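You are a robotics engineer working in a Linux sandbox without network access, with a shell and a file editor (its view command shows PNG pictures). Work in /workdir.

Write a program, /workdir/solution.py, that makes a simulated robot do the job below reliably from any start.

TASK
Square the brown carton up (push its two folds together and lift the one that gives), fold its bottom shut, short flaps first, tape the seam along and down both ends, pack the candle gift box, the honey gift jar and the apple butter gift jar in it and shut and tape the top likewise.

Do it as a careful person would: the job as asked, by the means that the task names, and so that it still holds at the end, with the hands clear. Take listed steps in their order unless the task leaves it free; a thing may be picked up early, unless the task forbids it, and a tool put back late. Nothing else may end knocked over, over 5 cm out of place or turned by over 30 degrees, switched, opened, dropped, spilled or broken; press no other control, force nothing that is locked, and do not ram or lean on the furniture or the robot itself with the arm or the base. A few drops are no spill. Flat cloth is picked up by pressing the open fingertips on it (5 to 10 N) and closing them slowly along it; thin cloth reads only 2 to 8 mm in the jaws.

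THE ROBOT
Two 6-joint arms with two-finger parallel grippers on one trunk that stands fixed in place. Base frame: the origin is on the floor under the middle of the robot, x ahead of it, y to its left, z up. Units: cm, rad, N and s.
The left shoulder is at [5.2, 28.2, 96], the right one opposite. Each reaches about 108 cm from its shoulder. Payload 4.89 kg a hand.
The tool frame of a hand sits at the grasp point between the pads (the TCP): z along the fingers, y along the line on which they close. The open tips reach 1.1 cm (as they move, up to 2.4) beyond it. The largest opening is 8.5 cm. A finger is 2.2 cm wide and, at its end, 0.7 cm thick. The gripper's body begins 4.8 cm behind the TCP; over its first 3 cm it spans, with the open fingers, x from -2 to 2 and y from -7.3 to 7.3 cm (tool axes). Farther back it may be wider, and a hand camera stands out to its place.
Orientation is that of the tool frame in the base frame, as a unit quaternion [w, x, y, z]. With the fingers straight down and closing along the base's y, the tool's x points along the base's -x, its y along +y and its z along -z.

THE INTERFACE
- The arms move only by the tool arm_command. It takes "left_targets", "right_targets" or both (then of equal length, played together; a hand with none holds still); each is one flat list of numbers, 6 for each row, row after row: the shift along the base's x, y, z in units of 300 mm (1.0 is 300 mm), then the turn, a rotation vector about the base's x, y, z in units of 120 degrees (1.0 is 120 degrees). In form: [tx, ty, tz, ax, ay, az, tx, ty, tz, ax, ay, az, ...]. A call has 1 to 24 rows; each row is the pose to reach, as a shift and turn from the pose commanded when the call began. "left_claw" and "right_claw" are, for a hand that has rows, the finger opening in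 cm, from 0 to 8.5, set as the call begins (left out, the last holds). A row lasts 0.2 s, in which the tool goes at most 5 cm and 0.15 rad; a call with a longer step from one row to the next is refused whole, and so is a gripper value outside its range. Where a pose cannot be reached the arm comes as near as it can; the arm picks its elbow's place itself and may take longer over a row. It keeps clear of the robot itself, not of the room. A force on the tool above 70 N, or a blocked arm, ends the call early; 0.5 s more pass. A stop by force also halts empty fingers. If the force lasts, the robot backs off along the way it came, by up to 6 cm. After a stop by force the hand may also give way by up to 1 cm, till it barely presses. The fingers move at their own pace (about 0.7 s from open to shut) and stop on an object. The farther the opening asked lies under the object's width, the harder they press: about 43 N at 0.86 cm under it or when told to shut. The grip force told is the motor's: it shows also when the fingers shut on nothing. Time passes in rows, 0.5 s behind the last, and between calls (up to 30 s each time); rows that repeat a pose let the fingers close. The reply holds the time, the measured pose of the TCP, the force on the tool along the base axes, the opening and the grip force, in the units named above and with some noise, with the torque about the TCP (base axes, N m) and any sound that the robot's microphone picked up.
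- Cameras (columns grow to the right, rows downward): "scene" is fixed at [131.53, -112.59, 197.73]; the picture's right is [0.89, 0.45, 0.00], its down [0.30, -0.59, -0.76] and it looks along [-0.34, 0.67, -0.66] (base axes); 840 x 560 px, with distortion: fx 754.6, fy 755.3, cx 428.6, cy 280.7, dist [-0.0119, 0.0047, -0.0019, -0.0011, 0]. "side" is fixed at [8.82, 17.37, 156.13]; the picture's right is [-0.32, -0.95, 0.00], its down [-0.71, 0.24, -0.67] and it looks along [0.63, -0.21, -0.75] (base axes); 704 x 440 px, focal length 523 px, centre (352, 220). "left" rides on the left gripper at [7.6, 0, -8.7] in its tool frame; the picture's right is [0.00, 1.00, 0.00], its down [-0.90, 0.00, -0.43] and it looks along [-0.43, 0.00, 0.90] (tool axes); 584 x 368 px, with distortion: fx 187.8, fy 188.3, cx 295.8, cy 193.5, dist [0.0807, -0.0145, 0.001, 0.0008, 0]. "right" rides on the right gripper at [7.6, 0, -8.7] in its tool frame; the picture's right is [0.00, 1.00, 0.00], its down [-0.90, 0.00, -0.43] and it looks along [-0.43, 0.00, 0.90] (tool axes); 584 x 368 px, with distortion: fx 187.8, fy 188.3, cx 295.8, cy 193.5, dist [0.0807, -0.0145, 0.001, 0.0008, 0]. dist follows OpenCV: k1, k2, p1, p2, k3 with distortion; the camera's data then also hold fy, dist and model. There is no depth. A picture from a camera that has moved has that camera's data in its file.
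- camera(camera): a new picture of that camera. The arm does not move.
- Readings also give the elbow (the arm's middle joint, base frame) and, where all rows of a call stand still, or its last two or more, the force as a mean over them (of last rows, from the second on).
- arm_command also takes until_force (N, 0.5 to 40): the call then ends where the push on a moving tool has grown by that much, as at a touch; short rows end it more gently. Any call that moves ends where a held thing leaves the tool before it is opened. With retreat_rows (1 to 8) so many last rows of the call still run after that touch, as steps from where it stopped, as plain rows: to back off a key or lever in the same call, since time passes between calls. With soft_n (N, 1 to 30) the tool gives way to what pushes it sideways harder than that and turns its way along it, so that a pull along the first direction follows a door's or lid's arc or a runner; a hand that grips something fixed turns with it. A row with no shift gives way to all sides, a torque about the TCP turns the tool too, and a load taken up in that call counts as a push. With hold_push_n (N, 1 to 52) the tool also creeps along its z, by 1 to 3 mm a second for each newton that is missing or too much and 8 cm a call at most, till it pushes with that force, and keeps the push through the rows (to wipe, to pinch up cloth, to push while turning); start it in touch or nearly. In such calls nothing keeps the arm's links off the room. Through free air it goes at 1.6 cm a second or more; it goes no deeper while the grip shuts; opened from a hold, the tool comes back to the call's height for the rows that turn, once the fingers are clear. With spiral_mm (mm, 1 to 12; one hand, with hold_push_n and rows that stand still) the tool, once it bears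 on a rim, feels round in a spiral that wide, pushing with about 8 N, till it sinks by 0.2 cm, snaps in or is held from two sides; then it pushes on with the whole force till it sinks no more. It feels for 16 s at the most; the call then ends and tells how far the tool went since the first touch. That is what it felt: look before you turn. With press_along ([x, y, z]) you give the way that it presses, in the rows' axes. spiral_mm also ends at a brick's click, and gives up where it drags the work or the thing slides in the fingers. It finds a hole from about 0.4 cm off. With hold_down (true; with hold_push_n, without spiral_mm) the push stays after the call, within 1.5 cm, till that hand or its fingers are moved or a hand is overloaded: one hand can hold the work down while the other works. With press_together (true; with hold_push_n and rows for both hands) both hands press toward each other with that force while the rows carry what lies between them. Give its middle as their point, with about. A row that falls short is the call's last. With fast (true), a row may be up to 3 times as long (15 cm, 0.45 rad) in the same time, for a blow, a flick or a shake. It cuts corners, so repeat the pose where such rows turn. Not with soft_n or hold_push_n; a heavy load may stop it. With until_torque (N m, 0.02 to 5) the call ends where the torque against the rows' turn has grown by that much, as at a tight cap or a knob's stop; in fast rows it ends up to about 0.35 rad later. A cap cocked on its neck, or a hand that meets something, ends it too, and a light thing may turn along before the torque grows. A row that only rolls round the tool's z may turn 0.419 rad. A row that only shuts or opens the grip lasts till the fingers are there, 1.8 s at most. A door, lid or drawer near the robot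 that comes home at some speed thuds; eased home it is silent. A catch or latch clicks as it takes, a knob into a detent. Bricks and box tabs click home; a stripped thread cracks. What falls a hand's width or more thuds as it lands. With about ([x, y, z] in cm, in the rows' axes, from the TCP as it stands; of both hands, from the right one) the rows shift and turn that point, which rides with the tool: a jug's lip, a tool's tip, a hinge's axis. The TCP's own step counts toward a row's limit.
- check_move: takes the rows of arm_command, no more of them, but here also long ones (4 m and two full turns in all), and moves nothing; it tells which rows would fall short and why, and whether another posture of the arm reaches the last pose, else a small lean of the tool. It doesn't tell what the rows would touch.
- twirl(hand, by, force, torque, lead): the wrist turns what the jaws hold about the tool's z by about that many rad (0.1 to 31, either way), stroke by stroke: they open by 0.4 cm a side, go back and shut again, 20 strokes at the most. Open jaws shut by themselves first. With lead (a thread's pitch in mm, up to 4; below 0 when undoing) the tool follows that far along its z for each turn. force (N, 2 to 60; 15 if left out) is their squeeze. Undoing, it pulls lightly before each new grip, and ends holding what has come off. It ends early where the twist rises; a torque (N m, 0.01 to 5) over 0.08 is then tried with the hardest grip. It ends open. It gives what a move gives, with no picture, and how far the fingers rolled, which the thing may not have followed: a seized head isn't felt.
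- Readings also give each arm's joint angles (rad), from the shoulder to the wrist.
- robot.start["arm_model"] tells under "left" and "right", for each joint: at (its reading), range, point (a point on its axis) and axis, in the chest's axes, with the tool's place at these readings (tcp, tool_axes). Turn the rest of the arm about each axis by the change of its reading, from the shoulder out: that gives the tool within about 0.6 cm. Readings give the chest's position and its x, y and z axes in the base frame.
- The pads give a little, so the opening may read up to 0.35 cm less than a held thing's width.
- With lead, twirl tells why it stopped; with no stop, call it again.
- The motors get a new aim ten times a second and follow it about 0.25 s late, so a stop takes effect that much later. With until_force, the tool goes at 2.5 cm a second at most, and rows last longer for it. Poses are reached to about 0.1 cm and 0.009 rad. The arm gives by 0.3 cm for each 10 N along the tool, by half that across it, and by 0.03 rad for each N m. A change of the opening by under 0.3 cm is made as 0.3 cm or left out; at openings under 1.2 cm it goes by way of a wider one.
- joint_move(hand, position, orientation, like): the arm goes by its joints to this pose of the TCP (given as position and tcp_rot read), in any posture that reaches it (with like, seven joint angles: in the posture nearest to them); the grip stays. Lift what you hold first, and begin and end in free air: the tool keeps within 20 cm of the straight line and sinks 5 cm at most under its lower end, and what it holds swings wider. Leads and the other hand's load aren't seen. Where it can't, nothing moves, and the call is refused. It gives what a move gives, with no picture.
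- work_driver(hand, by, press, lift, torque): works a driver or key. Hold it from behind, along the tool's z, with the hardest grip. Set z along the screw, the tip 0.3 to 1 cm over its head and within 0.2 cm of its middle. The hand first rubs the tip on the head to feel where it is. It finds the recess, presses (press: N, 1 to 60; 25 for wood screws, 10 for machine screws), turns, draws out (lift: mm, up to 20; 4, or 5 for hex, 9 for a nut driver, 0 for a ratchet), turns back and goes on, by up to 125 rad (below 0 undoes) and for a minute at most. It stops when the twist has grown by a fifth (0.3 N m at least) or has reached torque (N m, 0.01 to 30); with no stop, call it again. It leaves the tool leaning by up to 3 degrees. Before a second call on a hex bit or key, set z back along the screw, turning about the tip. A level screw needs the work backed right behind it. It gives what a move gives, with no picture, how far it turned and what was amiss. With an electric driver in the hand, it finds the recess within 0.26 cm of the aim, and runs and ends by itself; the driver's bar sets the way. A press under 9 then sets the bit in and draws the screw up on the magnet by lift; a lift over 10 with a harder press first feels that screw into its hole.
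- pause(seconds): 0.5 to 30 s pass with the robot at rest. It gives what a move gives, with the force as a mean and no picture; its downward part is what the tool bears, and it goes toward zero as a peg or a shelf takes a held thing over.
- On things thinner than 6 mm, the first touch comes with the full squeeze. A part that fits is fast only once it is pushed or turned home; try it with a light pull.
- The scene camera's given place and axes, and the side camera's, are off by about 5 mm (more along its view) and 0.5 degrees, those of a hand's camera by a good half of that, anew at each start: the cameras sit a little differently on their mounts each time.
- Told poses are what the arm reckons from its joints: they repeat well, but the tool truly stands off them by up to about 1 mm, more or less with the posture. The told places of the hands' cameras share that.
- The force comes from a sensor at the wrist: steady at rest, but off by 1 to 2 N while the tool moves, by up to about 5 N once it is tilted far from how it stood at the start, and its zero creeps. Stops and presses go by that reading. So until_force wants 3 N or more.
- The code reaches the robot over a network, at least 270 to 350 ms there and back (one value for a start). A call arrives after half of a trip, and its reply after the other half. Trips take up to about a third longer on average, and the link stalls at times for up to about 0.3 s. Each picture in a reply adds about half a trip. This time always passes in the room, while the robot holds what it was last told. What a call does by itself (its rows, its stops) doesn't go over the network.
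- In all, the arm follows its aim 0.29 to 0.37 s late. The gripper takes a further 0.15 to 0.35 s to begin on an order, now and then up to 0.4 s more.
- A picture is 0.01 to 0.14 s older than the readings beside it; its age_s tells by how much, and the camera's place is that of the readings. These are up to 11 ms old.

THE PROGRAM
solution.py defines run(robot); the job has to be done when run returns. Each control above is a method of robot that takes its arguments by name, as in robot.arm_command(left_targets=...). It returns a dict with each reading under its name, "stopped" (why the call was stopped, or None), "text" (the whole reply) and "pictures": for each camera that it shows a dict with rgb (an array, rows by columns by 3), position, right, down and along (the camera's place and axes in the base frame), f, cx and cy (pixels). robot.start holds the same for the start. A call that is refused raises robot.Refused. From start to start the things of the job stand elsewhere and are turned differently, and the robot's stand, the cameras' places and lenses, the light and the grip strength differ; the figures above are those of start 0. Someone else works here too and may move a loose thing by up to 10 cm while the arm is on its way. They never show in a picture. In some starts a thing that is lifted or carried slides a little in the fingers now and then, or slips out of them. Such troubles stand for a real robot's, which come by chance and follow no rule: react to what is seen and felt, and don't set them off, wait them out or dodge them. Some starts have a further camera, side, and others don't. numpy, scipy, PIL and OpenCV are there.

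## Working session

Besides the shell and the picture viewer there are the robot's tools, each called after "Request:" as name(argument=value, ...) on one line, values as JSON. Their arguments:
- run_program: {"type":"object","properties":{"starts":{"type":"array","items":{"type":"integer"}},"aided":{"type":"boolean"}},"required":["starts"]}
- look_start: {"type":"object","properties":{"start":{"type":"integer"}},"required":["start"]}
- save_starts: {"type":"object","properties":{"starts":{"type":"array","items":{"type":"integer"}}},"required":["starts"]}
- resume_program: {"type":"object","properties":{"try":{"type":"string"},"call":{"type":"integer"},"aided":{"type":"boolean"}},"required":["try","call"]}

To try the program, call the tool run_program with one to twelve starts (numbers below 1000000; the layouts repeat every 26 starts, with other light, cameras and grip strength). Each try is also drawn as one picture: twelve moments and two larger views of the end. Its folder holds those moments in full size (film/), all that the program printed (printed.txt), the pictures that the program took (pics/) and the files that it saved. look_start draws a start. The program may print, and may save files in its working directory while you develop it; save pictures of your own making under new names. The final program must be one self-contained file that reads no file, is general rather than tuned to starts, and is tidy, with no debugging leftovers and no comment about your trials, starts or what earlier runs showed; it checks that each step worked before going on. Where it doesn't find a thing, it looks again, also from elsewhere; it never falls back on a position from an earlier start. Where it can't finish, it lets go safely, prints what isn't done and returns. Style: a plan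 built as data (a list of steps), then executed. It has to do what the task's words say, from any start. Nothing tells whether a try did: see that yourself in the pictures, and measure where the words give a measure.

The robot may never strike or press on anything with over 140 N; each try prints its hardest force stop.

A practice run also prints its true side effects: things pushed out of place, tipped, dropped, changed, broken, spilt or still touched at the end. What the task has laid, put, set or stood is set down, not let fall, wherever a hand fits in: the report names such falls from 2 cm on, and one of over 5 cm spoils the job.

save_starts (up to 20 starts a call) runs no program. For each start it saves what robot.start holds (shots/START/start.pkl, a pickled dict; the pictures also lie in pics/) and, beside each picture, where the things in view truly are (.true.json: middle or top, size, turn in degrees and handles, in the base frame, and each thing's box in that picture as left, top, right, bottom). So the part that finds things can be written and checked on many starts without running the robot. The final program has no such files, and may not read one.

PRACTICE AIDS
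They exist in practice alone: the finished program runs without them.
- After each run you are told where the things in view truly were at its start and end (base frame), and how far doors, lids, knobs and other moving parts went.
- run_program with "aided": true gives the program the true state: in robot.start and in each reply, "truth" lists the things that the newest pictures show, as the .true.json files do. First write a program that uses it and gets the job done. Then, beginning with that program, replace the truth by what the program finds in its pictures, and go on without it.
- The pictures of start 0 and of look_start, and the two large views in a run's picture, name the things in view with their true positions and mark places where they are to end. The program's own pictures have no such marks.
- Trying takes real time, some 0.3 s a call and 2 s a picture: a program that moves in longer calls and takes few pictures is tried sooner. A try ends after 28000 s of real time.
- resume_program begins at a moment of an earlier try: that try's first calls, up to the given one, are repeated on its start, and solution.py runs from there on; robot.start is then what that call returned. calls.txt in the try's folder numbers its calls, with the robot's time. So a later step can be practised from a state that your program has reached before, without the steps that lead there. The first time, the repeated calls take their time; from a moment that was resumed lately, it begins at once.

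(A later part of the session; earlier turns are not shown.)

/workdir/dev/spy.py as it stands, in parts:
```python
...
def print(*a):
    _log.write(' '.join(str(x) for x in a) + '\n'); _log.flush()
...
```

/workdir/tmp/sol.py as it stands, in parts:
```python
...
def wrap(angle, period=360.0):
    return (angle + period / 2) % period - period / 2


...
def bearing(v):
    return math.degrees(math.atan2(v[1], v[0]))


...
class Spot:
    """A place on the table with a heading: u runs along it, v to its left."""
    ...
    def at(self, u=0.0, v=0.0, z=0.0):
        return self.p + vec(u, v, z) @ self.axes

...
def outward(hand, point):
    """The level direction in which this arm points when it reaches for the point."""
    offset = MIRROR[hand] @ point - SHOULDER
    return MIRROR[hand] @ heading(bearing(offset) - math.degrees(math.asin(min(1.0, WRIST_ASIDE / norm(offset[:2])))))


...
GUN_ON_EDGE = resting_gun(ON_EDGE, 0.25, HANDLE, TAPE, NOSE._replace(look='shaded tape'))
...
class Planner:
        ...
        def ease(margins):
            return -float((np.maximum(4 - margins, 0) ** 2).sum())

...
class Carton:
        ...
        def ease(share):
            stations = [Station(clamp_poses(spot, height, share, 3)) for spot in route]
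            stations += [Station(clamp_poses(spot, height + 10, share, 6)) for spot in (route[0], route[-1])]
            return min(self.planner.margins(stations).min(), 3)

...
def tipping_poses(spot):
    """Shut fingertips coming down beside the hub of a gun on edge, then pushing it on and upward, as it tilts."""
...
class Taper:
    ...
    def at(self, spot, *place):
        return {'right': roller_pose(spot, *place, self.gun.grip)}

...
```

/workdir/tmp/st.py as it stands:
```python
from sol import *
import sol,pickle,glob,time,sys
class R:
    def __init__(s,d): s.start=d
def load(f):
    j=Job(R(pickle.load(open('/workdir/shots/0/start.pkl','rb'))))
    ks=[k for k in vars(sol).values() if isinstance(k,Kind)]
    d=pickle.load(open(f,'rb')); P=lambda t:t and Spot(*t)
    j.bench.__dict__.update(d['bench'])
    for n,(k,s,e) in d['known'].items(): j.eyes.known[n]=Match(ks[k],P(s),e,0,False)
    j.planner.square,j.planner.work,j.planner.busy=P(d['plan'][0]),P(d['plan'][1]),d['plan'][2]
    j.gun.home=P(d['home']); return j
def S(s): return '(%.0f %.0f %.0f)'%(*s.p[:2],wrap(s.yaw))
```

View /workdir/tmp/a.png

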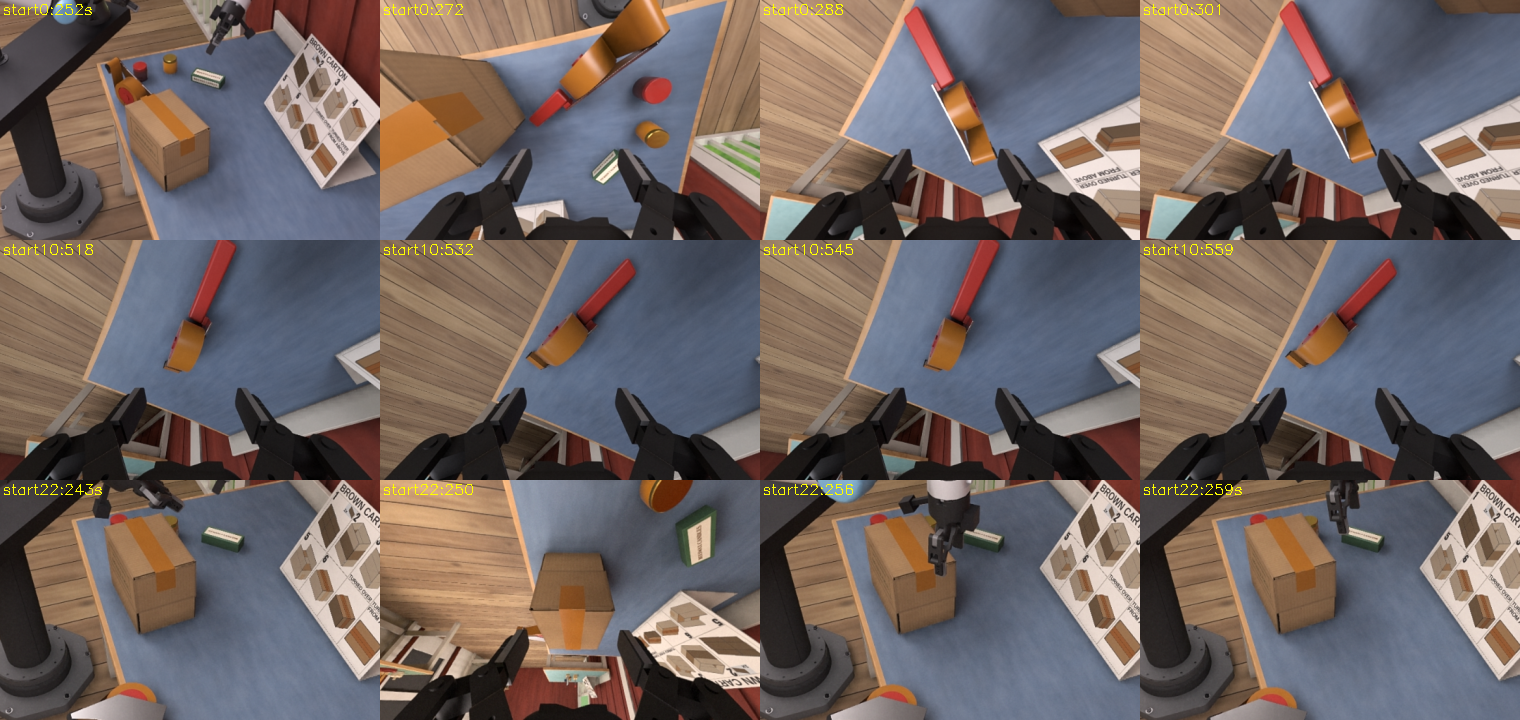

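```bash
cd /workdir; awk '$1>=519 && $1<=526' runs/107_start10/forces.txt | sed -e 's/  */ /g' -e 's/ l \[.*\] w[0-9.]* g[0-9]* r/ r/' | cut -c1-130; cd tmp; cat > t63.py <<'EOF'
from st import *
j=load('/workdir/runs/107_start10/state_458.pkl' if glob.glob('/workdir/runs/107_start10/state_458.pkl') else sorted(glob.glob('/workdir/runs/107_start10/state_4*.pkl'))[-1])
def tilt(s): return round(math.degrees(math.acos(-tipping_poses(s)[1].R[2,2])))
s=Spot(88.9,-34.1,-30); print('10',tilt(s),round(wrap(bearing(outward('right',s.at(12.7,8)))-s.yaw)),j.gun.ease(GUN_ON_EDGE,s))
import re
for f in sorted(glob.glob('/workdir/runs/*/log.txt')):
    L=[l for l in open(f) if re.match(r'   (see \d+ gun|do \d+ tip)',l)]
    for a,b,c in zip(L,L[1:],L[2:]):
        if ' tip' in b and ('107_start10' not in f or int(b.split()[1])<540):
            w=a.split(); s=Spot(*map(float,w[3:6]))
            print(f.split('/')[-2][:12],w[2],S(s),'tilt',tilt(s),'rel',round(wrap(bearing(outward('right',s.at(12.7,8)))-s.yaw)),'->',*c.split()[2:6])
EOF
python3 t63.py; python3 - <<'EOF'
import cv2,glob
f=sorted(glob.glob('/workdir/runs/107_start22/pics/*scene.png'))[-1]; cv2.imwrite('/workdir/tmp/a.png',cv2.imread(f)[260:560,150:650])
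EOF
```

```text
519 1398 improve.travel r [40.8 -0.6 24.5] F[-1 -1 0] w8.5 g0 
520 1400 tip.travel r [43.8 8.3 21.2] F[-2 -1 -1] w0.0 g36 
521 1406 tip.approach r [43.8 8.3 10.6] F[-2 -1 0] w0.0 g35 
522 1411 improve.tip r [46.4 -2.4 12.7] F[-2 -1 0] w0.0 g36 
523 1413 improve.tip r [46.8 -4.3 12.6] F[-2 -1 0] w0.0 g35 
524 1415 improve.tip r [46.8 -4.4 20.6] F[-2 -2 -1] w0.0 g36 
525 1418 look_from.travel r [ 37.7 -12.9 32.4] F[ 0 -2 0] w8.5 g0 
10 25 27 4.0
057_start20 gun-roll (99 -49 94) tilt 20 rel -100 -> gun 109.3 -48.1 76
059_start16 gun-roll (101 -42 112) tilt 15 rel -115 -> gun 111.6 -38.4 97
059_start16 gun-roll (94 -43 93) tilt 10 rel -94 -> gun-roll 95.9 -42.5 86
059_start16 gun-roll (96 -43 86) tilt 20 rel -87 -> gun-roll 99.7 -42.5 71
059_start16 gun-roll (99 -43 71) tilt 35 rel -71 -> gun-roll 110.2 -48.7 74
060_start16 gun-roll (92 -32 129) tilt 0 rel -127 -> gun 101.7 -24.7 108
060_start16 gun-roller (59 3 164) tilt 0 rel -131 -> gun-plate 57.5 -4.4 25
061_start21 gun-edge (104 -32 156) tilt 5 rel -160 -> gun 110.1 -22.0 140
062_start36 gun-edge (101 -49 120) tilt 10 rel -129 -> gun-plate 109.3 -44.4 121
065_start44 gun-edge (91 -36 113) tilt 0 rel -112 -> gun 101.9 -32.7 90
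066_start38 gun-nose (79 -41 44) tilt 0 rel -43 -> gun 102.6 -48.4 98
066_start38 gun (99 -46 61) tilt 35 rel -63 -> gun-plate 64.1 -45.3 73
066_start38 gun (83 -32 63) tilt 5 rel -55 -> gun-nose 70.0 -38.0 54
066_start38 gun-nose (87 -42 48) tilt 15 rel -47 -> gun 112.9 -47.0 104
076_start60 gun-edge (110 -32 135) tilt 30 rel -135 -> gun 118.6 -25.9 114
099_start135 gun-edge (97 -32 105) tilt 20 rel -100 -> gun 108.6 -29.8 83
100_start135 gun-edge (89 -26 30) tilt 25 rel -20 -> gun 94.0 -36.2 13
100_start135 gun-edge (89 -26 30) tilt 25 rel -20 -> gun 94.3 -36.0 10
100_start135 gun-edge (94 -23 -31) tilt 45 rel 34 -> gun 87.5 -32.8 -50
100_start135 gun-edge (94 -23 -30) tilt 45 rel 33 -> gun 87.4 -33.5 -47
105_start165 gun-edge (49 12 -30) tilt 0 rel 63 -> gun 43.7 2.4 -48
106_start14 gun-edge (94 -41 99) tilt 10 rel -100 -> gun 103.9 -39.2 73
107_start0 gun-edge (89 -23 -30) tilt 30 rel 33 -> gun 83.4 -32.3 -50
107_start0 gun-nose (96 -18 -116) tilt 10 rel 113 -> gun 73.9 -17.9 -67
107_start1 gun-edge (90 -34 -30) tilt 30 rel 27 -> gun 83.2 -43.5 -49
107_start1 gun-edge (86 -37 99) tilt 0 rel -96 -> gun 97.9 -35.9 81
107_start10 gun-edge (89 -34 -30) tilt 25 rel 27 -> gun-edge 87.0 -37.1 -57
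```

View /workdir/tmp/a.png

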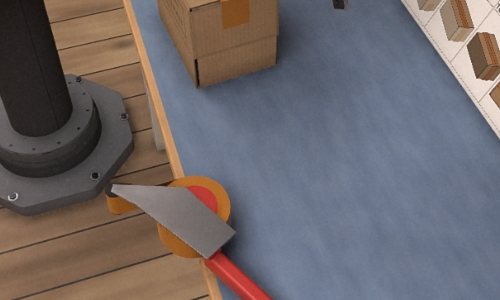

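```bash
cd /workdir; ls; wc -l src/*; diff -r src src_100 | head -300
```

```text
dev
pics
runs
shots
solution.py
src
src_053
src_071
src_076
src_078
src_083
src_092
src_100
start0
tmp
   158 src/1_base.py
   330 src/2_arms.py
   283 src/3_sight.py
    96 src/4_bench.py
   165 src/5_eyes.py
   282 src/6_poses.py
   235 src/7_carton.py
   200 src/8a_gifts.py
   529 src/8b_gun.py
    67 src/9_plan.py
  2345 total
diff -r src/1_base.py src_100/1_base.py
37,40d36
< class Cramped(Trouble):
<     """A hand has no room where it is needed."""
< 
< 
diff -r src/3_sight.py src_100/3_sight.py
121,122c121
<     bulk = max((part.points for part in parts), key=lambda points: np.ptp(points, axis=0).prod())
<     depth = (bulk.mean(axis=0) - view.eye) @ view.axes[2]
---
>     depth = (parts[0].points.mean(axis=0) - view.eye) @ view.axes[2]
diff -r src/7_carton.py src_100/7_carton.py
7,11d6
< def distance_to(spot, points):
<     """The least distance from the standing carton at this spot to any of these points, seen from above."""
<     return np.linalg.norm(np.maximum(np.abs(spot.local(points)[:, :2]) - (END, SIDE), 0), axis=1).min()
< 
< 
110,118d104
<     def best_hold(self, route, height):
<         """The room that the hands have to take the carton along a route, and the roll of theirs that gives the most."""
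<         def ease(share):
<             stations = [Station(clamp_poses(spot, height, share, 3)) for spot in route]
<             stations += [Station(clamp_poses(spot, height + 10, share, 6)) for spot in (route[0], route[-1])]
<             return min(self.planner.margins(stations).min(), 3)
< 
<         return max(((ease(share), share) for share in (0.5, 0.25, 0.75, 0, 1)), key=lambda choice: choice[0])
< 
124a111,113
>         def ease(share):
>             return self.planner.margins([Station(poses(spot, share, 3)) for spot in route]).min()
> 
126,127c115,116
<         first = 0 if turning else self.best_hold(route, heights[0])[1]
<         if self.planner.margins([Station(poses(spot, first, 3)) for spot in route]).min() < -1.5:
---
>         first = 0 if turning else max((0.5, 0.25, 0.75, 0, 1), key=lambda share: min(ease(share), 3))
>         if ease(first) < -1.5:
158,168d146
<     def grip_height(self, match):
<         """How high to take the standing carton: at the middle of its walls, or higher to clear what lies beside it."""
<         middle = HALF_TUBE if match.kind is BOTTOM_UP else 6.3
<         return max((middle, middle + 2.5), key=lambda height: min(self.best_hold([match.spot], height)[0], 1.0))
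< 
<     def take_to(self, match, goal):
<         """Takes the standing carton to another spot, and finds it there."""
<         self.carry(match.spot, goal, [self.grip_height(match)] * 2, False, 0.6 if match.kind is BOTTOM_UP else 0.0)
<         self.eyes.expect(match.kind, goal, match.extras)
<         return self.look(match.kind)
< 
172,190c150,155
<         return match if match.spot.near(self.planner.work, 3, 8) else self.take_to(match, self.planner.work)
< 
<     def give_way(self, name):
<         """Takes the standing carton away from a thing that has fallen beside it. Tells whether there was any need."""
<         def worth(goal):
<             route = [match.spot.toward(goal, share) for share in (0.2, 0.6, 1)]
<             others = min(planner.bench.headroom(carpet(spot, END, SIDE), ('table', 'carton', name)) for spot in route)
<             lack = min(self.best_hold([goal], height)[0] - 2, others - 2, planner.support(goal, END, SIDE) - 1, 0)
<             gaps = min(distance_to(goal, points), 16) + 3 * min(distance_to(route[0], points), 2)
<             return gaps + 10 * lack - 0.1 * norm(goal.p - match.spot.p)
< 
<         planner, match, points = self.planner, self.eyes.known['carton'], extent(self.eyes.known[name])
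<         if match.kind not in (BOTTOM_UP, UPRIGHT) or distance_to(match.spot, points) > 12:
<             return False
<         match = self.look(match.kind)
<         height = self.grip_height(match)
<         steps = [heading(way) * length for way in range(0, 360, 20) for length in (6, 11, 16)]
<         self.take_to(match, max((match.spot.step(*step[:2]) for step in steps), key=worth))
<         return True
---
>         if not match.spot.near(self.planner.work, 3, 8):
>             height = HALF_TUBE if kind is BOTTOM_UP else 6.3
>             self.carry(match.spot, self.planner.work, (height, height), False, 0.6 if kind is BOTTOM_UP else 0.0)
>             self.eyes.expect(kind, self.planner.work, match.extras)
>             match = self.look(kind)
>         return match
diff -r src/8b_gun.py src_100/8b_gun.py
71,72c71,72
<     def __init__(self, arms, eyes, planner, carton):
<         self.arms, self.eyes, self.planner, self.carton, self.bench = arms, eyes, planner, carton, planner.bench
---
>     def __init__(self, arms, eyes, planner):
>         self.arms, self.eyes, self.planner, self.bench = arms, eyes, planner, planner.bench
126c126
<             raise Cramped('the tape gun is out of reach')
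---
>             raise Trouble('the tape gun is out of reach')
151c151
<             raise Cramped('the tape gun is out of reach')
---
>             raise Trouble('the tape gun is out of reach')
217,228d216
<     def improve(self, kind, spot):
<         """Takes one step toward a gun that lies on its plate with room at its handle."""
<         self.arms.travel({'left': aside('left')})
<         if kind is GUN_PLATE_UP and self.ease(kind, spot) > 1.0:
<             self.flip()
<         elif kind in (GUN, GUN_PLATE_UP):
<             self.drag(kind, spot)
<         elif self.ease(GUN_ON_EDGE, spot) > 1.0:
<             self.tip(spot)
<         else:
<             self.carry(kind, spot)
< 
233c221,222
<             if kind in (GUN, GUN_ON_NOSE) and self.ease(kind, spot) > needed:
---
>             ease = self.ease(kind, spot)
>             if kind in (GUN, GUN_ON_NOSE) and ease > needed:
235,239c224,232
<             try:
<                 self.improve(kind, spot)
<             except Cramped:
<                 if not self.carton.give_way(GUN.name):
<                     raise
---
>             self.arms.travel({'left': aside('left')})
>             if kind is GUN_PLATE_UP and ease > 1.0:
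>                 self.flip()
>             elif kind in (GUN, GUN_PLATE_UP):
>                 self.drag(kind, spot)
>             elif self.ease(GUN_ON_EDGE, spot) > 1.0:
>                 self.tip(spot)
>             else:
>                 self.carry(kind, spot)
diff -r src/9_plan.py src_100/9_plan.py
15c15
<         self.gun = TapeGun(self.arms, self.eyes, self.planner, self.carton)
---
>         self.gun = TapeGun(self.arms, self.eyes, self.planner)
```

```bash
cd /workdir; cat src/8b_gun*
```

```text
# ---------------------------------------------------------------- handling the tape gun

# A drag: where the gun lies, which of its points is drawn which way, the fingers' poses, and where it lies after.
Drag = namedtuple('Drag', 'worth start rank way first last after')


def over_grip(grip, distance=9.0):
    """The pose from which the fingers come over the handle."""
    return moved(grip, grip.R @ (GUN_GRIP.R[2] * distance - (0, 0, 3)))


def tipping_poses(spot):
    """Shut fingertips coming down beside the hub of a gun on edge, then pushing it on and upward, as it tilts."""
    points = [spot.at(ROLL[0], v, z) for v, z in ((8, 19), (8, 8.3), (4, 8.3), (0, 10.4), (-5, 10.4))]
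    for tilt in range(0, 51, 5):
        R = leaning(outward('right', points[1]), tilt)
        poses = [Pose(point - R[:, 2] * tip_reach(0), R) for point in points]
        if room('right', *poses) > 2.5:
            break
    return poses


def flipping_poses(spot):
    """The hand on the end of the handle: raising it until the gun hangs, and, rolled over, laying it down again."""
    up = [Pose(spot.at(u, 0, z), camera_over(leaning(spot.u, tilt)))
          for u, z, tilt in ((-3, 3.3, 45), (-1, 14, 45), (9, 31, 50))]
    down = [Pose(spot.at(u, 0, z), leaning(spot.u, tilt))
            for u, z, tilt in ((9, 31, 50), (11, 29.5, 62), (3, 20, 50), (-1.5, 12, 40), (-3, 3.6, 30))]
    return up, down


def gun_stations(kind, spot):
    """What the right hand has to reach in order to take the gun, or to right it, where it lies."""
    if kind in (GUN, GUN_ON_NOSE):
        grip = gun_grip_pose(kind, spot)
        return [Station({'right': pose}) for pose in (grip, over_grip(grip))]
    if kind is GUN_PLATE_UP:
        up, down = flipping_poses(spot)
        swung = [(0, beside, 18, 6.0) for beside in (-14, 14)]
        stations = [Station({'right': pose}) for pose in (up[0], up[-1], down[1], down[-1])]
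        return stations + [Station({'right': down[0]}, swung)]
    return [Station({'right': pose}) for pose in tipping_poses(spot)[1::3]]


def drag_points(kind, spot):
    """Points on a lying gun by which to drag it: the end of the handle, the roll, its near rim, the roller."""
    mirror = vec(1, 1 if kind is GUN else -1, 1)
    roll = ROLL * mirror + UP * 5.3
    rim = roll - 4.5 * spot.axes @ outward('right', spot.world(roll))
    return [vec(-5, 0, 4.6), roll, rim, ROLLER * mirror + UP * 5.8]


def dragged(spot, point, way, length):
    """Where the gun comes to lie when a point of it is drawn along a heading."""
    lever, yaw = 0.8 * (point[:2] - (11, 0)), spot.yaw
    for _ in range(length):
        yaw += math.degrees((lever[0] * sin(way - yaw) - lever[1] * cos(way - yaw)) / (25 + lever @ lever))
    return Spot(*(spot.world(point) + heading(way) * length)[:2], yaw).step(*-point[:2])


def slid_grip(slide):
    """The hand in the gun's frame after the roll has shifted by slide[:3] and the gun has pitched about it."""
    R = spin(vec(0, 1, 0), 5 * slide[3])
    return Pose(ROLL + R @ (GUN_GRIP.p - ROLL) - slide[:3], R @ GUN_GRIP.R)


class TapeGun:
    """Fetches the tape gun with the right hand however it lies, follows it in the fingers, and puts it back."""
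    AROUND = ('table', GUN.name)

    def __init__(self, arms, eyes, planner, carton):
        self.arms, self.eyes, self.planner, self.carton, self.bench = arms, eyes, planner, carton, planner.bench
        self.home, self.grip, self.first_sight, self.slide = None, GUN_GRIP, np.zeros(4), np.zeros(4)
        self.drags = []

    def look(self):
        return self.eyes.inspect(lambda match: self.eyes.look_over('right', match.spot.at(9), 33), *GUNS)

    def clearance(self, spot):
        """The room that a gun lying at this spot has to the table's edge and to other things."""
        to_edge = self.planner.support(spot.step(8), 12, 3)
        return min(to_edge, self.bench.headroom(carpet(spot.step(9), 16, 6), self.AROUND))

    def ease(self, kind, spot):
        """The room that there is to take or right the gun at a spot."""
        ease = self.planner.margins(gun_stations(kind, spot), self.AROUND).min()
        if kind is GUN_ON_EDGE:
            landing = spot.step(0, -9)
            return min(ease, self.clearance(landing) + 3, FINGER_REACH - norm((landing.world(ROLL) - SHOULDER)[:2]))
        return ease

    def finger_on(self, point):
        """Shut fingertips on a point, as upright and as far beyond it as they can reach."""
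        choices = []
        for beyond, tilt, turn in itertools.product((0.5, 0.1, -0.3), range(20, 71, 3), (-9, 9, -14, 14)):
            way = spin(UP, turn) @ outward('right', point)
            pose = touching(point + way * (1.1 * cos(tilt) + beyond), UP, camera_over(leaning(way, tilt)), 0)
            choices.append((min(room('right', pose), 1.2) + 0.5 * beyond, pose))
        return max(choices, key=lambda choice: choice[0])[1]

    def in_vain(self, spot, rank, way):
        """Whether much the same drag has been tried and has left the gun where it is."""
        return any(spot.near(old.start, 1.0, 4) and rank == old.rank and cos(way - old.way) > 0.7 for old in self.drags)

    def best_drag(self, kind, spot):
        """The drag that helps most, if there is any."""
        def has_room(pose):
            return self.planner.margins([Station({'right': pose})], self.AROUND)[0] > 0.1

        choices = []
        for rank, point in enumerate(drag_points(kind, spot)):
            first = self.finger_on(spot.world(point))
            ways = [way for way in range(0, 360, 15) if not self.in_vain(spot, rank, way)]
            for way, length in itertools.product(ways, (4, 8, 13, 19)) if has_room(first) else ():
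                after, last = dragged(spot, point, way, length), swept('right', first, heading(way) * length)
                if has_room(last):
                    halfway = self.clearance(dragged(spot, point, way, length // 2))
                    lack = min(self.clearance(after) - 3, 0) + min(halfway - min(self.clearance(spot), 0), 0)
                    worth = min(self.ease(kind, after), 4) + 3 * lack - 0.05 * length - 0.3 * rank
                    choices.append(Drag(worth, spot, rank, way, first, last, after))
        return max(choices, key=lambda choice: choice.worth, default=None)

    def drag(self, kind, spot):
        arms, drag = self.arms, self.best_drag(kind, spot)
        if not drag:
            raise Cramped('the tape gun is out of reach')
        arms.travel({'right': moved(drag.first, UP * 4 - drag.first.R[:, 2] * 4)}, {'right': 0})
        arms.move({'right': moved(drag.first, UP * 2)}, step=1.5)
        early = arms.feel('right', -UP * 4, force=6)[2] - drag.first.p[2]
        if early > -1.5:
            self.drags.append(drag)
            arms.shift('right', -UP * 0.4)
            arms.move({'right': moved(drag.last, UP * (early - 0.4))}, step=0.6)
            self.eyes.expect(kind, drag.after)
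        arms.shift('right', UP * 6 - drag.first.R[:, 2] * 2, step=1.5)

    def room_over(self, pose):
        """The room that the hand has in a pose and just above it."""
        stations = [Station({'right': moved(pose, UP * height)}) for height in (0, 6)]
        return self.planner.margins(stations, self.AROUND).min()

    def hold_on_roll(self, kind, spot):
        """The best grip on the roll of a gun on edge, and the pose for it, leaning sideways if that is needed."""
        choices = []
        for grip, lean in itertools.product(ROLL_GRIPS, range(-24, 25, 6)):
            pose = gun_grip_pose(kind, spot, grip)
            pose = Pose(pose.p, spin(spot.u, lean) @ pose.R)
            choices.append((min(self.room_over(pose), 1.5) - abs(lean) / 40, grip, pose))
        _, grip, pose = max(choices, key=lambda choice: choice[0])
        if self.room_over(pose) < 0:
            raise Cramped('the tape gun is out of reach')
        return grip, pose

    def place_to_tip(self, kind, grip):
        """The roomiest spot to stand the gun on edge, to tip it over and to take it."""
        def worth(spot):
            rooms = self.room_over(gun_grip_pose(kind, spot, grip)), self.clearance(spot), self.ease(GUN_ON_EDGE, spot)
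            return min(*rooms, 4) + 0.1 * min(self.ease(GUN, spot.step(0, -9)), 4)

        free = (self.bench.inset > 8) & (depth_inside(self.bench.heights(self.AROUND) <= 0) > 12)
        places = [place for place in Bench.CELLS[::5, ::5][free[::5, ::5]] if norm(place - SHOULDER) < FINGER_REACH]
        return max((Spot(*place[:2], yaw).step(-ROLL[0]) for place in places for yaw in range(0, 360, 30)), key=worth)

    def carry(self, kind, spot):
        """Takes a gun that stands on edge by its roll, and stands it where there is room to tip it over."""
        arms, (grip, pose) = self.arms, self.hold_on_roll(kind, spot)
        goal = self.place_to_tip(kind, grip)
        arms.travel({'right': moved(pose, UP * 6)}, {'right': 8.5})
        arms.approach({'right': pose})
        arms.grip('right', kind, 4.0, 2 * GUN_HALF_WIDTH - 0.3, gun_load(grip))
        try:
            arms.lift('right', 4)
            arms.travel({'right': moved(gun_grip_pose(kind, goal, grip), UP * 4)})
            self.eyes.expect(kind, goal)
        finally:
            if arms.held['right']:
                arms.feel('right', -UP * (arms.aim['right'].p[2] - TABLE - 5))
                arms.release('right', 8.5)
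                arms.lose('right', GUN)
        arms.lift('right', 6)

    def tip(self, spot):
        """Pushes a gun that stands on edge over onto its side plate."""
        above, beside, *through = tipping_poses(spot)
        self.arms.travel({'right': above}, {'right': 0})
        self.arms.approach({'right': beside})
        self.arms.move(*({'right': pose} for pose in through), step=0.5, until=12)
        self.arms.shift('right', UP * 8)
        self.eyes.expect(GUN, spot.step(0, -9))

    def look_closely(self, kind):
        def look(match):
            return self.eyes.look_from({'right': over_grip(gun_grip_pose(kind, match.spot))})

        return self.eyes.inspect(look, kind, tolerance=2.0).spot

    def close_on(self, kind, grip, opening, load):
        self.arms.travel({'right': over_grip(grip)}, {'right': 6})
        self.arms.move({'right': over_grip(grip, 4)})
        self.arms.approach({'right': grip})
        self.arms.grip('right', kind, opening, 2.2, load)

    def flip(self):
        """Turns over a gun that lies plate up. Held lightly by the end of its handle, it pivots in the fingers."""
        spot = self.look_closely(GUN_PLATE_UP)
        up, down = flipping_poses(spot)
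        self.close_on(GUN_PLATE_UP, up[0], 1.7, ())
        try:
            self.arms.move(*({'right': pose} for pose in up[1:]), step=1.0, turn=0.05)
            self.arms.swing('right', down[0], 1.7, turn=0.08)
            self.arms.move(*({'right': pose} for pose in down[1:]), step=0.7, turn=0.05)
        finally:
            self.arms.release('right', 6)
        self.arms.shift('right', UP * 8 - spot.u * 4)
        self.eyes.expect(GUN, spot)

    def improve(self, kind, spot):
        """Takes one step toward a gun that lies on its plate with room at its handle."""
        self.arms.travel({'left': aside('left')})
        if kind is GUN_PLATE_UP and self.ease(kind, spot) > 1.0:
            self.flip()
        elif kind in (GUN, GUN_PLATE_UP):
            self.drag(kind, spot)
        elif self.ease(GUN_ON_EDGE, spot) > 1.0:
            self.tip(spot)
        else:
            self.carry(kind, spot)

    def make_ready(self, needed=1.0):
        """Rights the gun and moves it until the hand has the needed room at its handle. Tells how it lies then."""
        for _ in range(12):
            kind, spot = self.look()[:2]
            if kind in (GUN, GUN_ON_NOSE) and self.ease(kind, spot) > needed:
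                return kind
            try:
                self.improve(kind, spot)
            except Cramped:
                if not self.carton.give_way(GUN.name):
                    raise
        raise Trouble('the tape gun does not come to lie where it can be taken')

    def sight(self):
        """How the gun sits in the fingers by the hand's camera, in the terms of slid_grip."""
        hand, view = self.arms.pose('right'), self.eyes.take('right')[0]
        parts = (HUB, TAPE._replace(look='held tape'), HANDLE._replace(points=np.maximum(HANDLE.points, (2, -9, -9))))

        def misfit(slide):
            grip = slid_grip(slide)
            shape = [Part(part.look, hand.p + (part.points - grip.p) @ grip.R @ hand.R.T) for part in parts]
            return -sum(float((mask * votes).sum()) for mask, votes in view.outline(shape))

        slide = np.zeros(4)
        for size in (1.0, 0.3):
            options = {'initial_simplex': slide + size * np.eye(5, 4, -1), 'xatol': 0.01, 'fatol': 1.0}
            slide = minimize(misfit, slide, method='Nelder-Mead', options=options).x
        return slide

    def follow(self):
        """Takes note if the gun has slid in the fingers. Tells whether they still hold it well enough for work."""
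        slide = self.sight() - self.first_sight
        if np.abs(slide - self.slide).max() > 0.4:
            before, after = slid_grip(self.slide), slid_grip(slide)
            self.slide, self.grip = slide, Pose(self.grip.p + after.p - before.p, after.R)
            self.arms.load['right'] = gun_load(self.grip)
        along, beside, high = self.grip.p - GUN_GRIP.p
        return -4.5 < along < 2 and abs(beside) < 0.8 and abs(high) < 1.0 and abs(5 * slide[3]) < 12

    def fallen(self):
        return GUN.name in self.arms.lost

    def take(self):
        kind = self.make_ready()
        spot = self.look_closely(kind) if kind is GUN else self.eyes.spot(kind)
        if not self.home or kind is GUN and not self.fallen() and not self.in_the_way():
            self.home = spot
        self.close_on(GUN, gun_grip_pose(kind, spot), 0, gun_load(GUN_GRIP))
        self.grip, self.first_sight, self.slide = GUN_GRIP, self.sight(), np.zeros(4)
        self.arms.lift('right', 4)

    def resting_place(self):
        """Its home, or the nearest free spot to that where the hand can lay it down as it holds it now."""
        def worth(change):
            spot = self.home.step(*change)
            grip = gun_grip_pose(GUN, spot, self.grip)
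            lack = min(room('right', grip, moved(grip, UP * 5)) - 0.3, 0) + min(self.clearance(spot) + 2, 0)
            return lack - 0.01 * norm(change * (1, 1, 0.3))

        return self.home.step(*climb(worth, vec(0, 0, 0), (1, 1, 3), [(-30, 30)] * 3, 8, 1))

    def put_back(self):
        arms = self.arms
        if arms.held['right'] is GUN:
            spot = self.resting_place()
            arms.travel({'right': moved(gun_grip_pose(GUN, spot, self.grip), UP * 5)})
            self.follow()
            grip = gun_grip_pose(GUN, spot, self.grip)
            arms.move({'right': moved(grip, UP * 2.5)}, step=1.0)
            arms.feel('right', -UP * 4.5, force=3.5)
            arms.release('right', 6)
            arms.shift('right', UP * 6 - grip.R[:, 2] * 4)
            self.eyes.expect(GUN, spot)

    def in_the_way(self):
        return np.linalg.norm((extent(self.eyes.known[GUN.name]) - self.planner.work.p)[:, :2], axis=1).min() < 27

    def clear_away(self):
        """Finds the gun if it has slipped from the hand, and takes it away if it lies near the carton."""
        self.put_back()
        if self.eyes.astray(GUN):
            self.eyes.hunt(*GUNS)
        if self.home and self.in_the_way():
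            self.take()
            self.put_back()

    def tidy(self):
        """Lays the gun on its plate at its home again if it has fallen."""
        self.clear_away()
        if self.make_ready(-math.inf) is not GUN or self.fallen() and not self.eyes.spot(GUN).near(self.home, 4, 25):
            self.take()
            self.put_back()


# ---------------------------------------------------------------- reaching a gun that lies too far away

def rake_grip(box):
    """The right hand low on the near end of the candle box, so that the box lengthens the fingers."""
    return Pose(box.at(-4.6, 0, 2.2), camera_over(leaning(box.u, 62)))


def pointing(place):
    """Heading away from the right shoulder, and a little aside, to keep the wrist off the end of its range."""
    return Spot(*place[:2], bearing(outward('right', place)) + 11)


def rake_pose(gun, gap=0.0):
    """The hand with the side of the box against the end of the gun's handle, and as far past it as the arm allows."""
    for beyond in np.arange(2.5, -0.6, -0.25):
        box = pointing(gun.at(-6.2, -1)).step(beyond - 6, -2.4 - gap)
        grip, edge, dip = rake_grip(box), box.at(6), spin(box.v, 9)
        pose = Pose(edge + UP * 1.5 + dip @ (grip.p - edge), dip @ grip.R)
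        if room('right', pose) > 0.2:
            break
    return pose


class Rake:
    """Swings the gun's handle toward the robot with the candle box, if the fingers alone cannot get at the gun."""

    def __init__(self, arms, eyes, planner, gifts, gun):
        self.arms, self.eyes, self.planner, self.gifts, self.gun = arms, eyes, planner, gifts, gun

    def needed(self, gun):
        return self.gun.ease(GUN, gun) <= 1 and not self.gun.best_drag(GUN, gun)

    def suits(self, box):
        stations = [Station({'right': moved(rake_grip(box), UP * height)}) for height in (0, 8)]
        return min(self.planner.margins(stations, without).min() - least
                   for without, least in (((CANDLES.name,), 0.1), (('table', CANDLES.name), 1.2))) > 0

    def take(self):
        """Lays the box so that it points away from the right shoulder, and takes it by its end. Tells the grip."""
        arms, gifts, width = self.arms, self.gifts, HANDLING[CANDLES.name].width
        gifts.recover(CANDLES)
        hand = gifts.hands_for(CANDLES)[0]
        box = next(filter(self.suits, map(pointing, self.planner.parkings(CANDLES, hand, -math.inf))), None)
        if box is None:
            raise Trouble('there is no place to take the candle box by its end')
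        gifts.pick(hand, CANDLES)
        gifts.put_on_table(hand, CANDLES, box.p, [box.yaw])
        arms.travel({'left': aside('left', 40)})
        seen = self.eyes.inspect_from('right', moved(rake_grip(box), UP * 8 - box.u * 4), CANDLES)
        grip = rake_grip(Spot(*seen.p[:2], box.yaw + wrap(seen.yaw - box.yaw, 180)))
        arms.approach({'right': grip})
        load = [(*(seen.at(u, 0, 1.6) - grip.p) @ grip.R, 3.0) for u in (-3, 3)]
        arms.grip('right', CANDLES, width - 0.45, width, load)
        arms.shift('right', UP * 8)
        return grip

    def swing(self, gun):
        track = [gun.step(11.7 + angle / 10, 0, -angle).step(-11) for angle in range(0, 46, 5)]
        self.arms.travel({'right': moved(rake_pose(gun, 1.5), UP * 7)})
        self.arms.approach({'right': rake_pose(gun, 1.5)})
        self.arms.move(*({'right': rake_pose(spot)} for spot in track), {'right': rake_pose(track[-1], 2)}, step=0.4)
        self.arms.shift('right', UP * 6)
        self.eyes.expect(GUN, track[-1])

    def fetch(self):
        if self.needed(self.eyes.spot(GUN)) and self.needed(self.gun.look().spot):
            if room('right', rake_pose(self.eyes.spot(GUN), 1.5)) < 0:
                raise Trouble('the tape gun is out of reach')
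            grip = self.take()
            try:
                self.swing(self.eyes.spot(GUN))
            finally:
                if self.arms.held['right']:
                    self.gifts.set_down('right', CANDLES, grip, 4)
            self.arms.lose('right', CANDLES)
            if self.needed(self.gun.look().spot):
                raise Trouble('the tape gun has not come within reach')
        self.gifts.clear_the_way()


# ---------------------------------------------------------------- taping

class Taper:
    """Lays a strip of tape over the carton's seam."""
    PRESS, HOLD, TAB, WAITING = 6.5, 17.0, 5.4, END + 13

    def __init__(self, arms, eyes, carton, gun):
        self.arms, self.eyes, self.carton, self.gun = arms, eyes, carton, gun

    def at(self, spot, *place):
        return {'right': roller_pose(spot, *place, self.gun.grip)}

    def check_hold(self):
        if not self.gun.follow():
            raise Slipped('the tape gun has slid too far in the fingers')

    def gauge(self, spot):
        """Touches the table with the roller, to learn how far it stands from the hand."""
        self.arms.travel(self.at(spot, self.WAITING, 5, 90, 0, 0))
        self.check_hold()
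        self.arms.move(self.at(spot, self.WAITING, 2, 90, 0, 0), step=1.5)
        early = self.arms.feel('right', -UP * 4, force=3.5)[2] - self.at(spot, self.WAITING, 0, 90, 0, 0)['right'].p[2]
        self.gun.grip = moved(self.gun.grip, vec(-early, 0, 0))
        self.arms.shift('right', UP * 3)

    def shut_flaps(self, spot, hinge):
        self.arms.travel({'left': moved(straddle(spot, hinge, 30)[0], UP * 5)}, {'left': 8.5})
        for angle in (30, 40, 47, 55, 65, 80, 90):
            pose, opening = straddle(spot, hinge, angle)
            self.arms.move({'left': pose}, step=0.4, claws={'left': opening})

    def hold_down(self):
        """Presses the left hand on the shut flaps, firmly enough that the roller cannot push the carton away."""
        for _ in range(5):
            missing = self.HOLD - self.arms.force('left')[2]
            if missing < 3:
                return
            self.arms.shift('left', -UP * min(0.03 * missing, 0.4), step=0.3)

    def roll(self, spot, track, facing, rest, press):
        """Rolls along a face through (u, z, lean), adjusting the press to the force felt. Tells the last press."""
        normal = spot.u * cos(facing) + UP * sin(facing)
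        for u, z, lean in track:
            self.arms.move(self.at(spot, u, z, facing, press, lean), step=0.6, turn=0.08)
            press = float(np.clip(press + 0.5 * (self.PRESS - (self.arms.force('right') - rest) @ normal), -10, 30))
        return press

    def up_far_end(self, spot, top):
        """Sets the tape on the far end and rolls it up onto the top. Tells the force of the hanging gun."""
        arms, at, low = self.arms, partial(self.at, spot), top - self.TAB
        arms.move(at(END + 2.5, low, 0, 0, 0), step=2.0)
        self.check_hold()
        arms.move(at(END + 2.5, low, 0, 0, 0))
        rest = arms.force('right')
        far = END + (arms.feel('right', -spot.u * 4.5, force=3) - at(END, low, 0, 0, 0)['right'].p) @ spot.u
        self.check_hold()
        self.hold_down()
        self.roll(spot, [(far, z, 0) for z in (low, low, top - 4.3, top - 2.5, top - 1)], 0, rest, self.PRESS)
        arms.move(*(at(far - 0.45 + 0.45 * cos(facing), top - 0.45 + 0.45 * sin(facing), facing, self.PRESS, 0)
                    for facing in range(15, 91, 15)), step=0.25)
        return rest

    def along_seam(self, spot, top, rest):
        """Rolls along the top. Once the tape holds the flaps, the left hand makes room and pins the carton."""
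        arms, pin = self.arms, pin_pose(spot, top)
        press = self.roll(spot, [(u, top, 0) for u in (10, 8.5, 6, 3)], 90, rest, self.PRESS + 3)
        arms.shift('left', UP * 3, step=0.5)
        arms.shift('left', spot.v * 10 - spot.u * 8 + UP * 3)
        arms.swing('left', moved(pin, spot.v * 6 - spot.u * 5 + UP * 4), 0)
        arms.move({'left': moved(pin, UP * 1.5)})
        arms.move({'left': moved(pin, -UP * 0.9)}, step=0.3)
        track = [(u, top, lean) for u, lean in ((0, 8), (-3, 17), (-6, 25), (-8.5, 31), (-10.6, 35))]
        self.roll(spot, track, 90, rest, press)

    def down_near_end(self, spot, top, rest):
        """Takes the roller round the near edge without a load, rolls down, and tilts the gun until its blade cuts."""
        arms, at, near = self.arms, partial(self.at, spot), -END - 0.25
        arms.move(*(at(near + 0.2 + 0.2 * cos(facing), top - 0.1 + 0.2 * sin(facing), facing, 0, lean)
                    for facing, lean in ((90, 38), (120, 44), (150, 50), (180, 56))), step=0.4)
        for _ in range(5):
            arms.move(at(near, top - 1.1, 180, 0, 56), step=0.4)
            if (arms.force('right') - rest)[2] < 8:
                break
            near -= 0.35
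            arms.move(at(near + 0.35, top, 180, 0, 56), at(near, top, 180, 0, 56), step=0.4)
        track = [(near + 0.45, top - down, 56) for down in (1.4, 1.4, 2.4, 3.5, 4.6, self.TAB)]
        press = self.roll(spot, track, 180, arms.force('right'), self.PRESS)
        arms.heard = ''
        for lean in (52, 48, 46, *range(44, 37, -1)):
            arms.move(at(*track[-1][:2], 180, press - 3, lean), step=0.4)
            if 'snap' in arms.heard:
                break
        arms.shift('right', -spot.u * (4 if 'snap' in arms.heard else 14), step=1.0)

    def lay_strip(self, kind, spot, hinge):
        arms, at, top = self.arms, partial(self.at, spot), hinge + 0.4
        self.gauge(spot)
        self.shut_flaps(spot, hinge)
        self.hold_down()
        rest = self.up_far_end(spot, top)
        self.along_seam(spot, top, rest)
        self.down_near_end(spot, top, rest)
        self.eyes.expect(kind, spot, (90, 90, 90, 90))
        arms.shift('left', UP * 4, step=1.0)
        arms.shift('left', spot.v * 12 + UP * 6)
        arms.move(at(-END - 4, top + 5, 180, 0, 42), at(END + 4, top + 5, 90, 0, 0),
                  at(self.WAITING, top - 2, 90, 0, 0), at(self.WAITING, 5, 90, 0, 0), step=2.0)

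    def look_by_left(self, kind):
        return self.eyes.inspect(lambda match: self.eyes.look_from({'left': watch_poses(match)['left']}), kind).spot

    def tape(self, kind, hinge):
        if self.eyes.astray(GUN):
            self.look_by_left(kind)
        self.gun.clear_away()
        spot = self.carton.settle(kind).spot
        if self.eyes.sees_tape(spot, hinge + 0.4):
            return
        self.gun.take()
        if not self.look_by_left(kind).near(spot, 1.5, 3):
            raise Trouble('the carton has moved')
        self.lay_strip(kind, spot, hinge)
        self.gun.put_back()
        if not self.eyes.sees_tape(self.carton.look(kind).spot, hinge + 0.4):
            raise Trouble('the tape does not run along the seam and down both ends')
```

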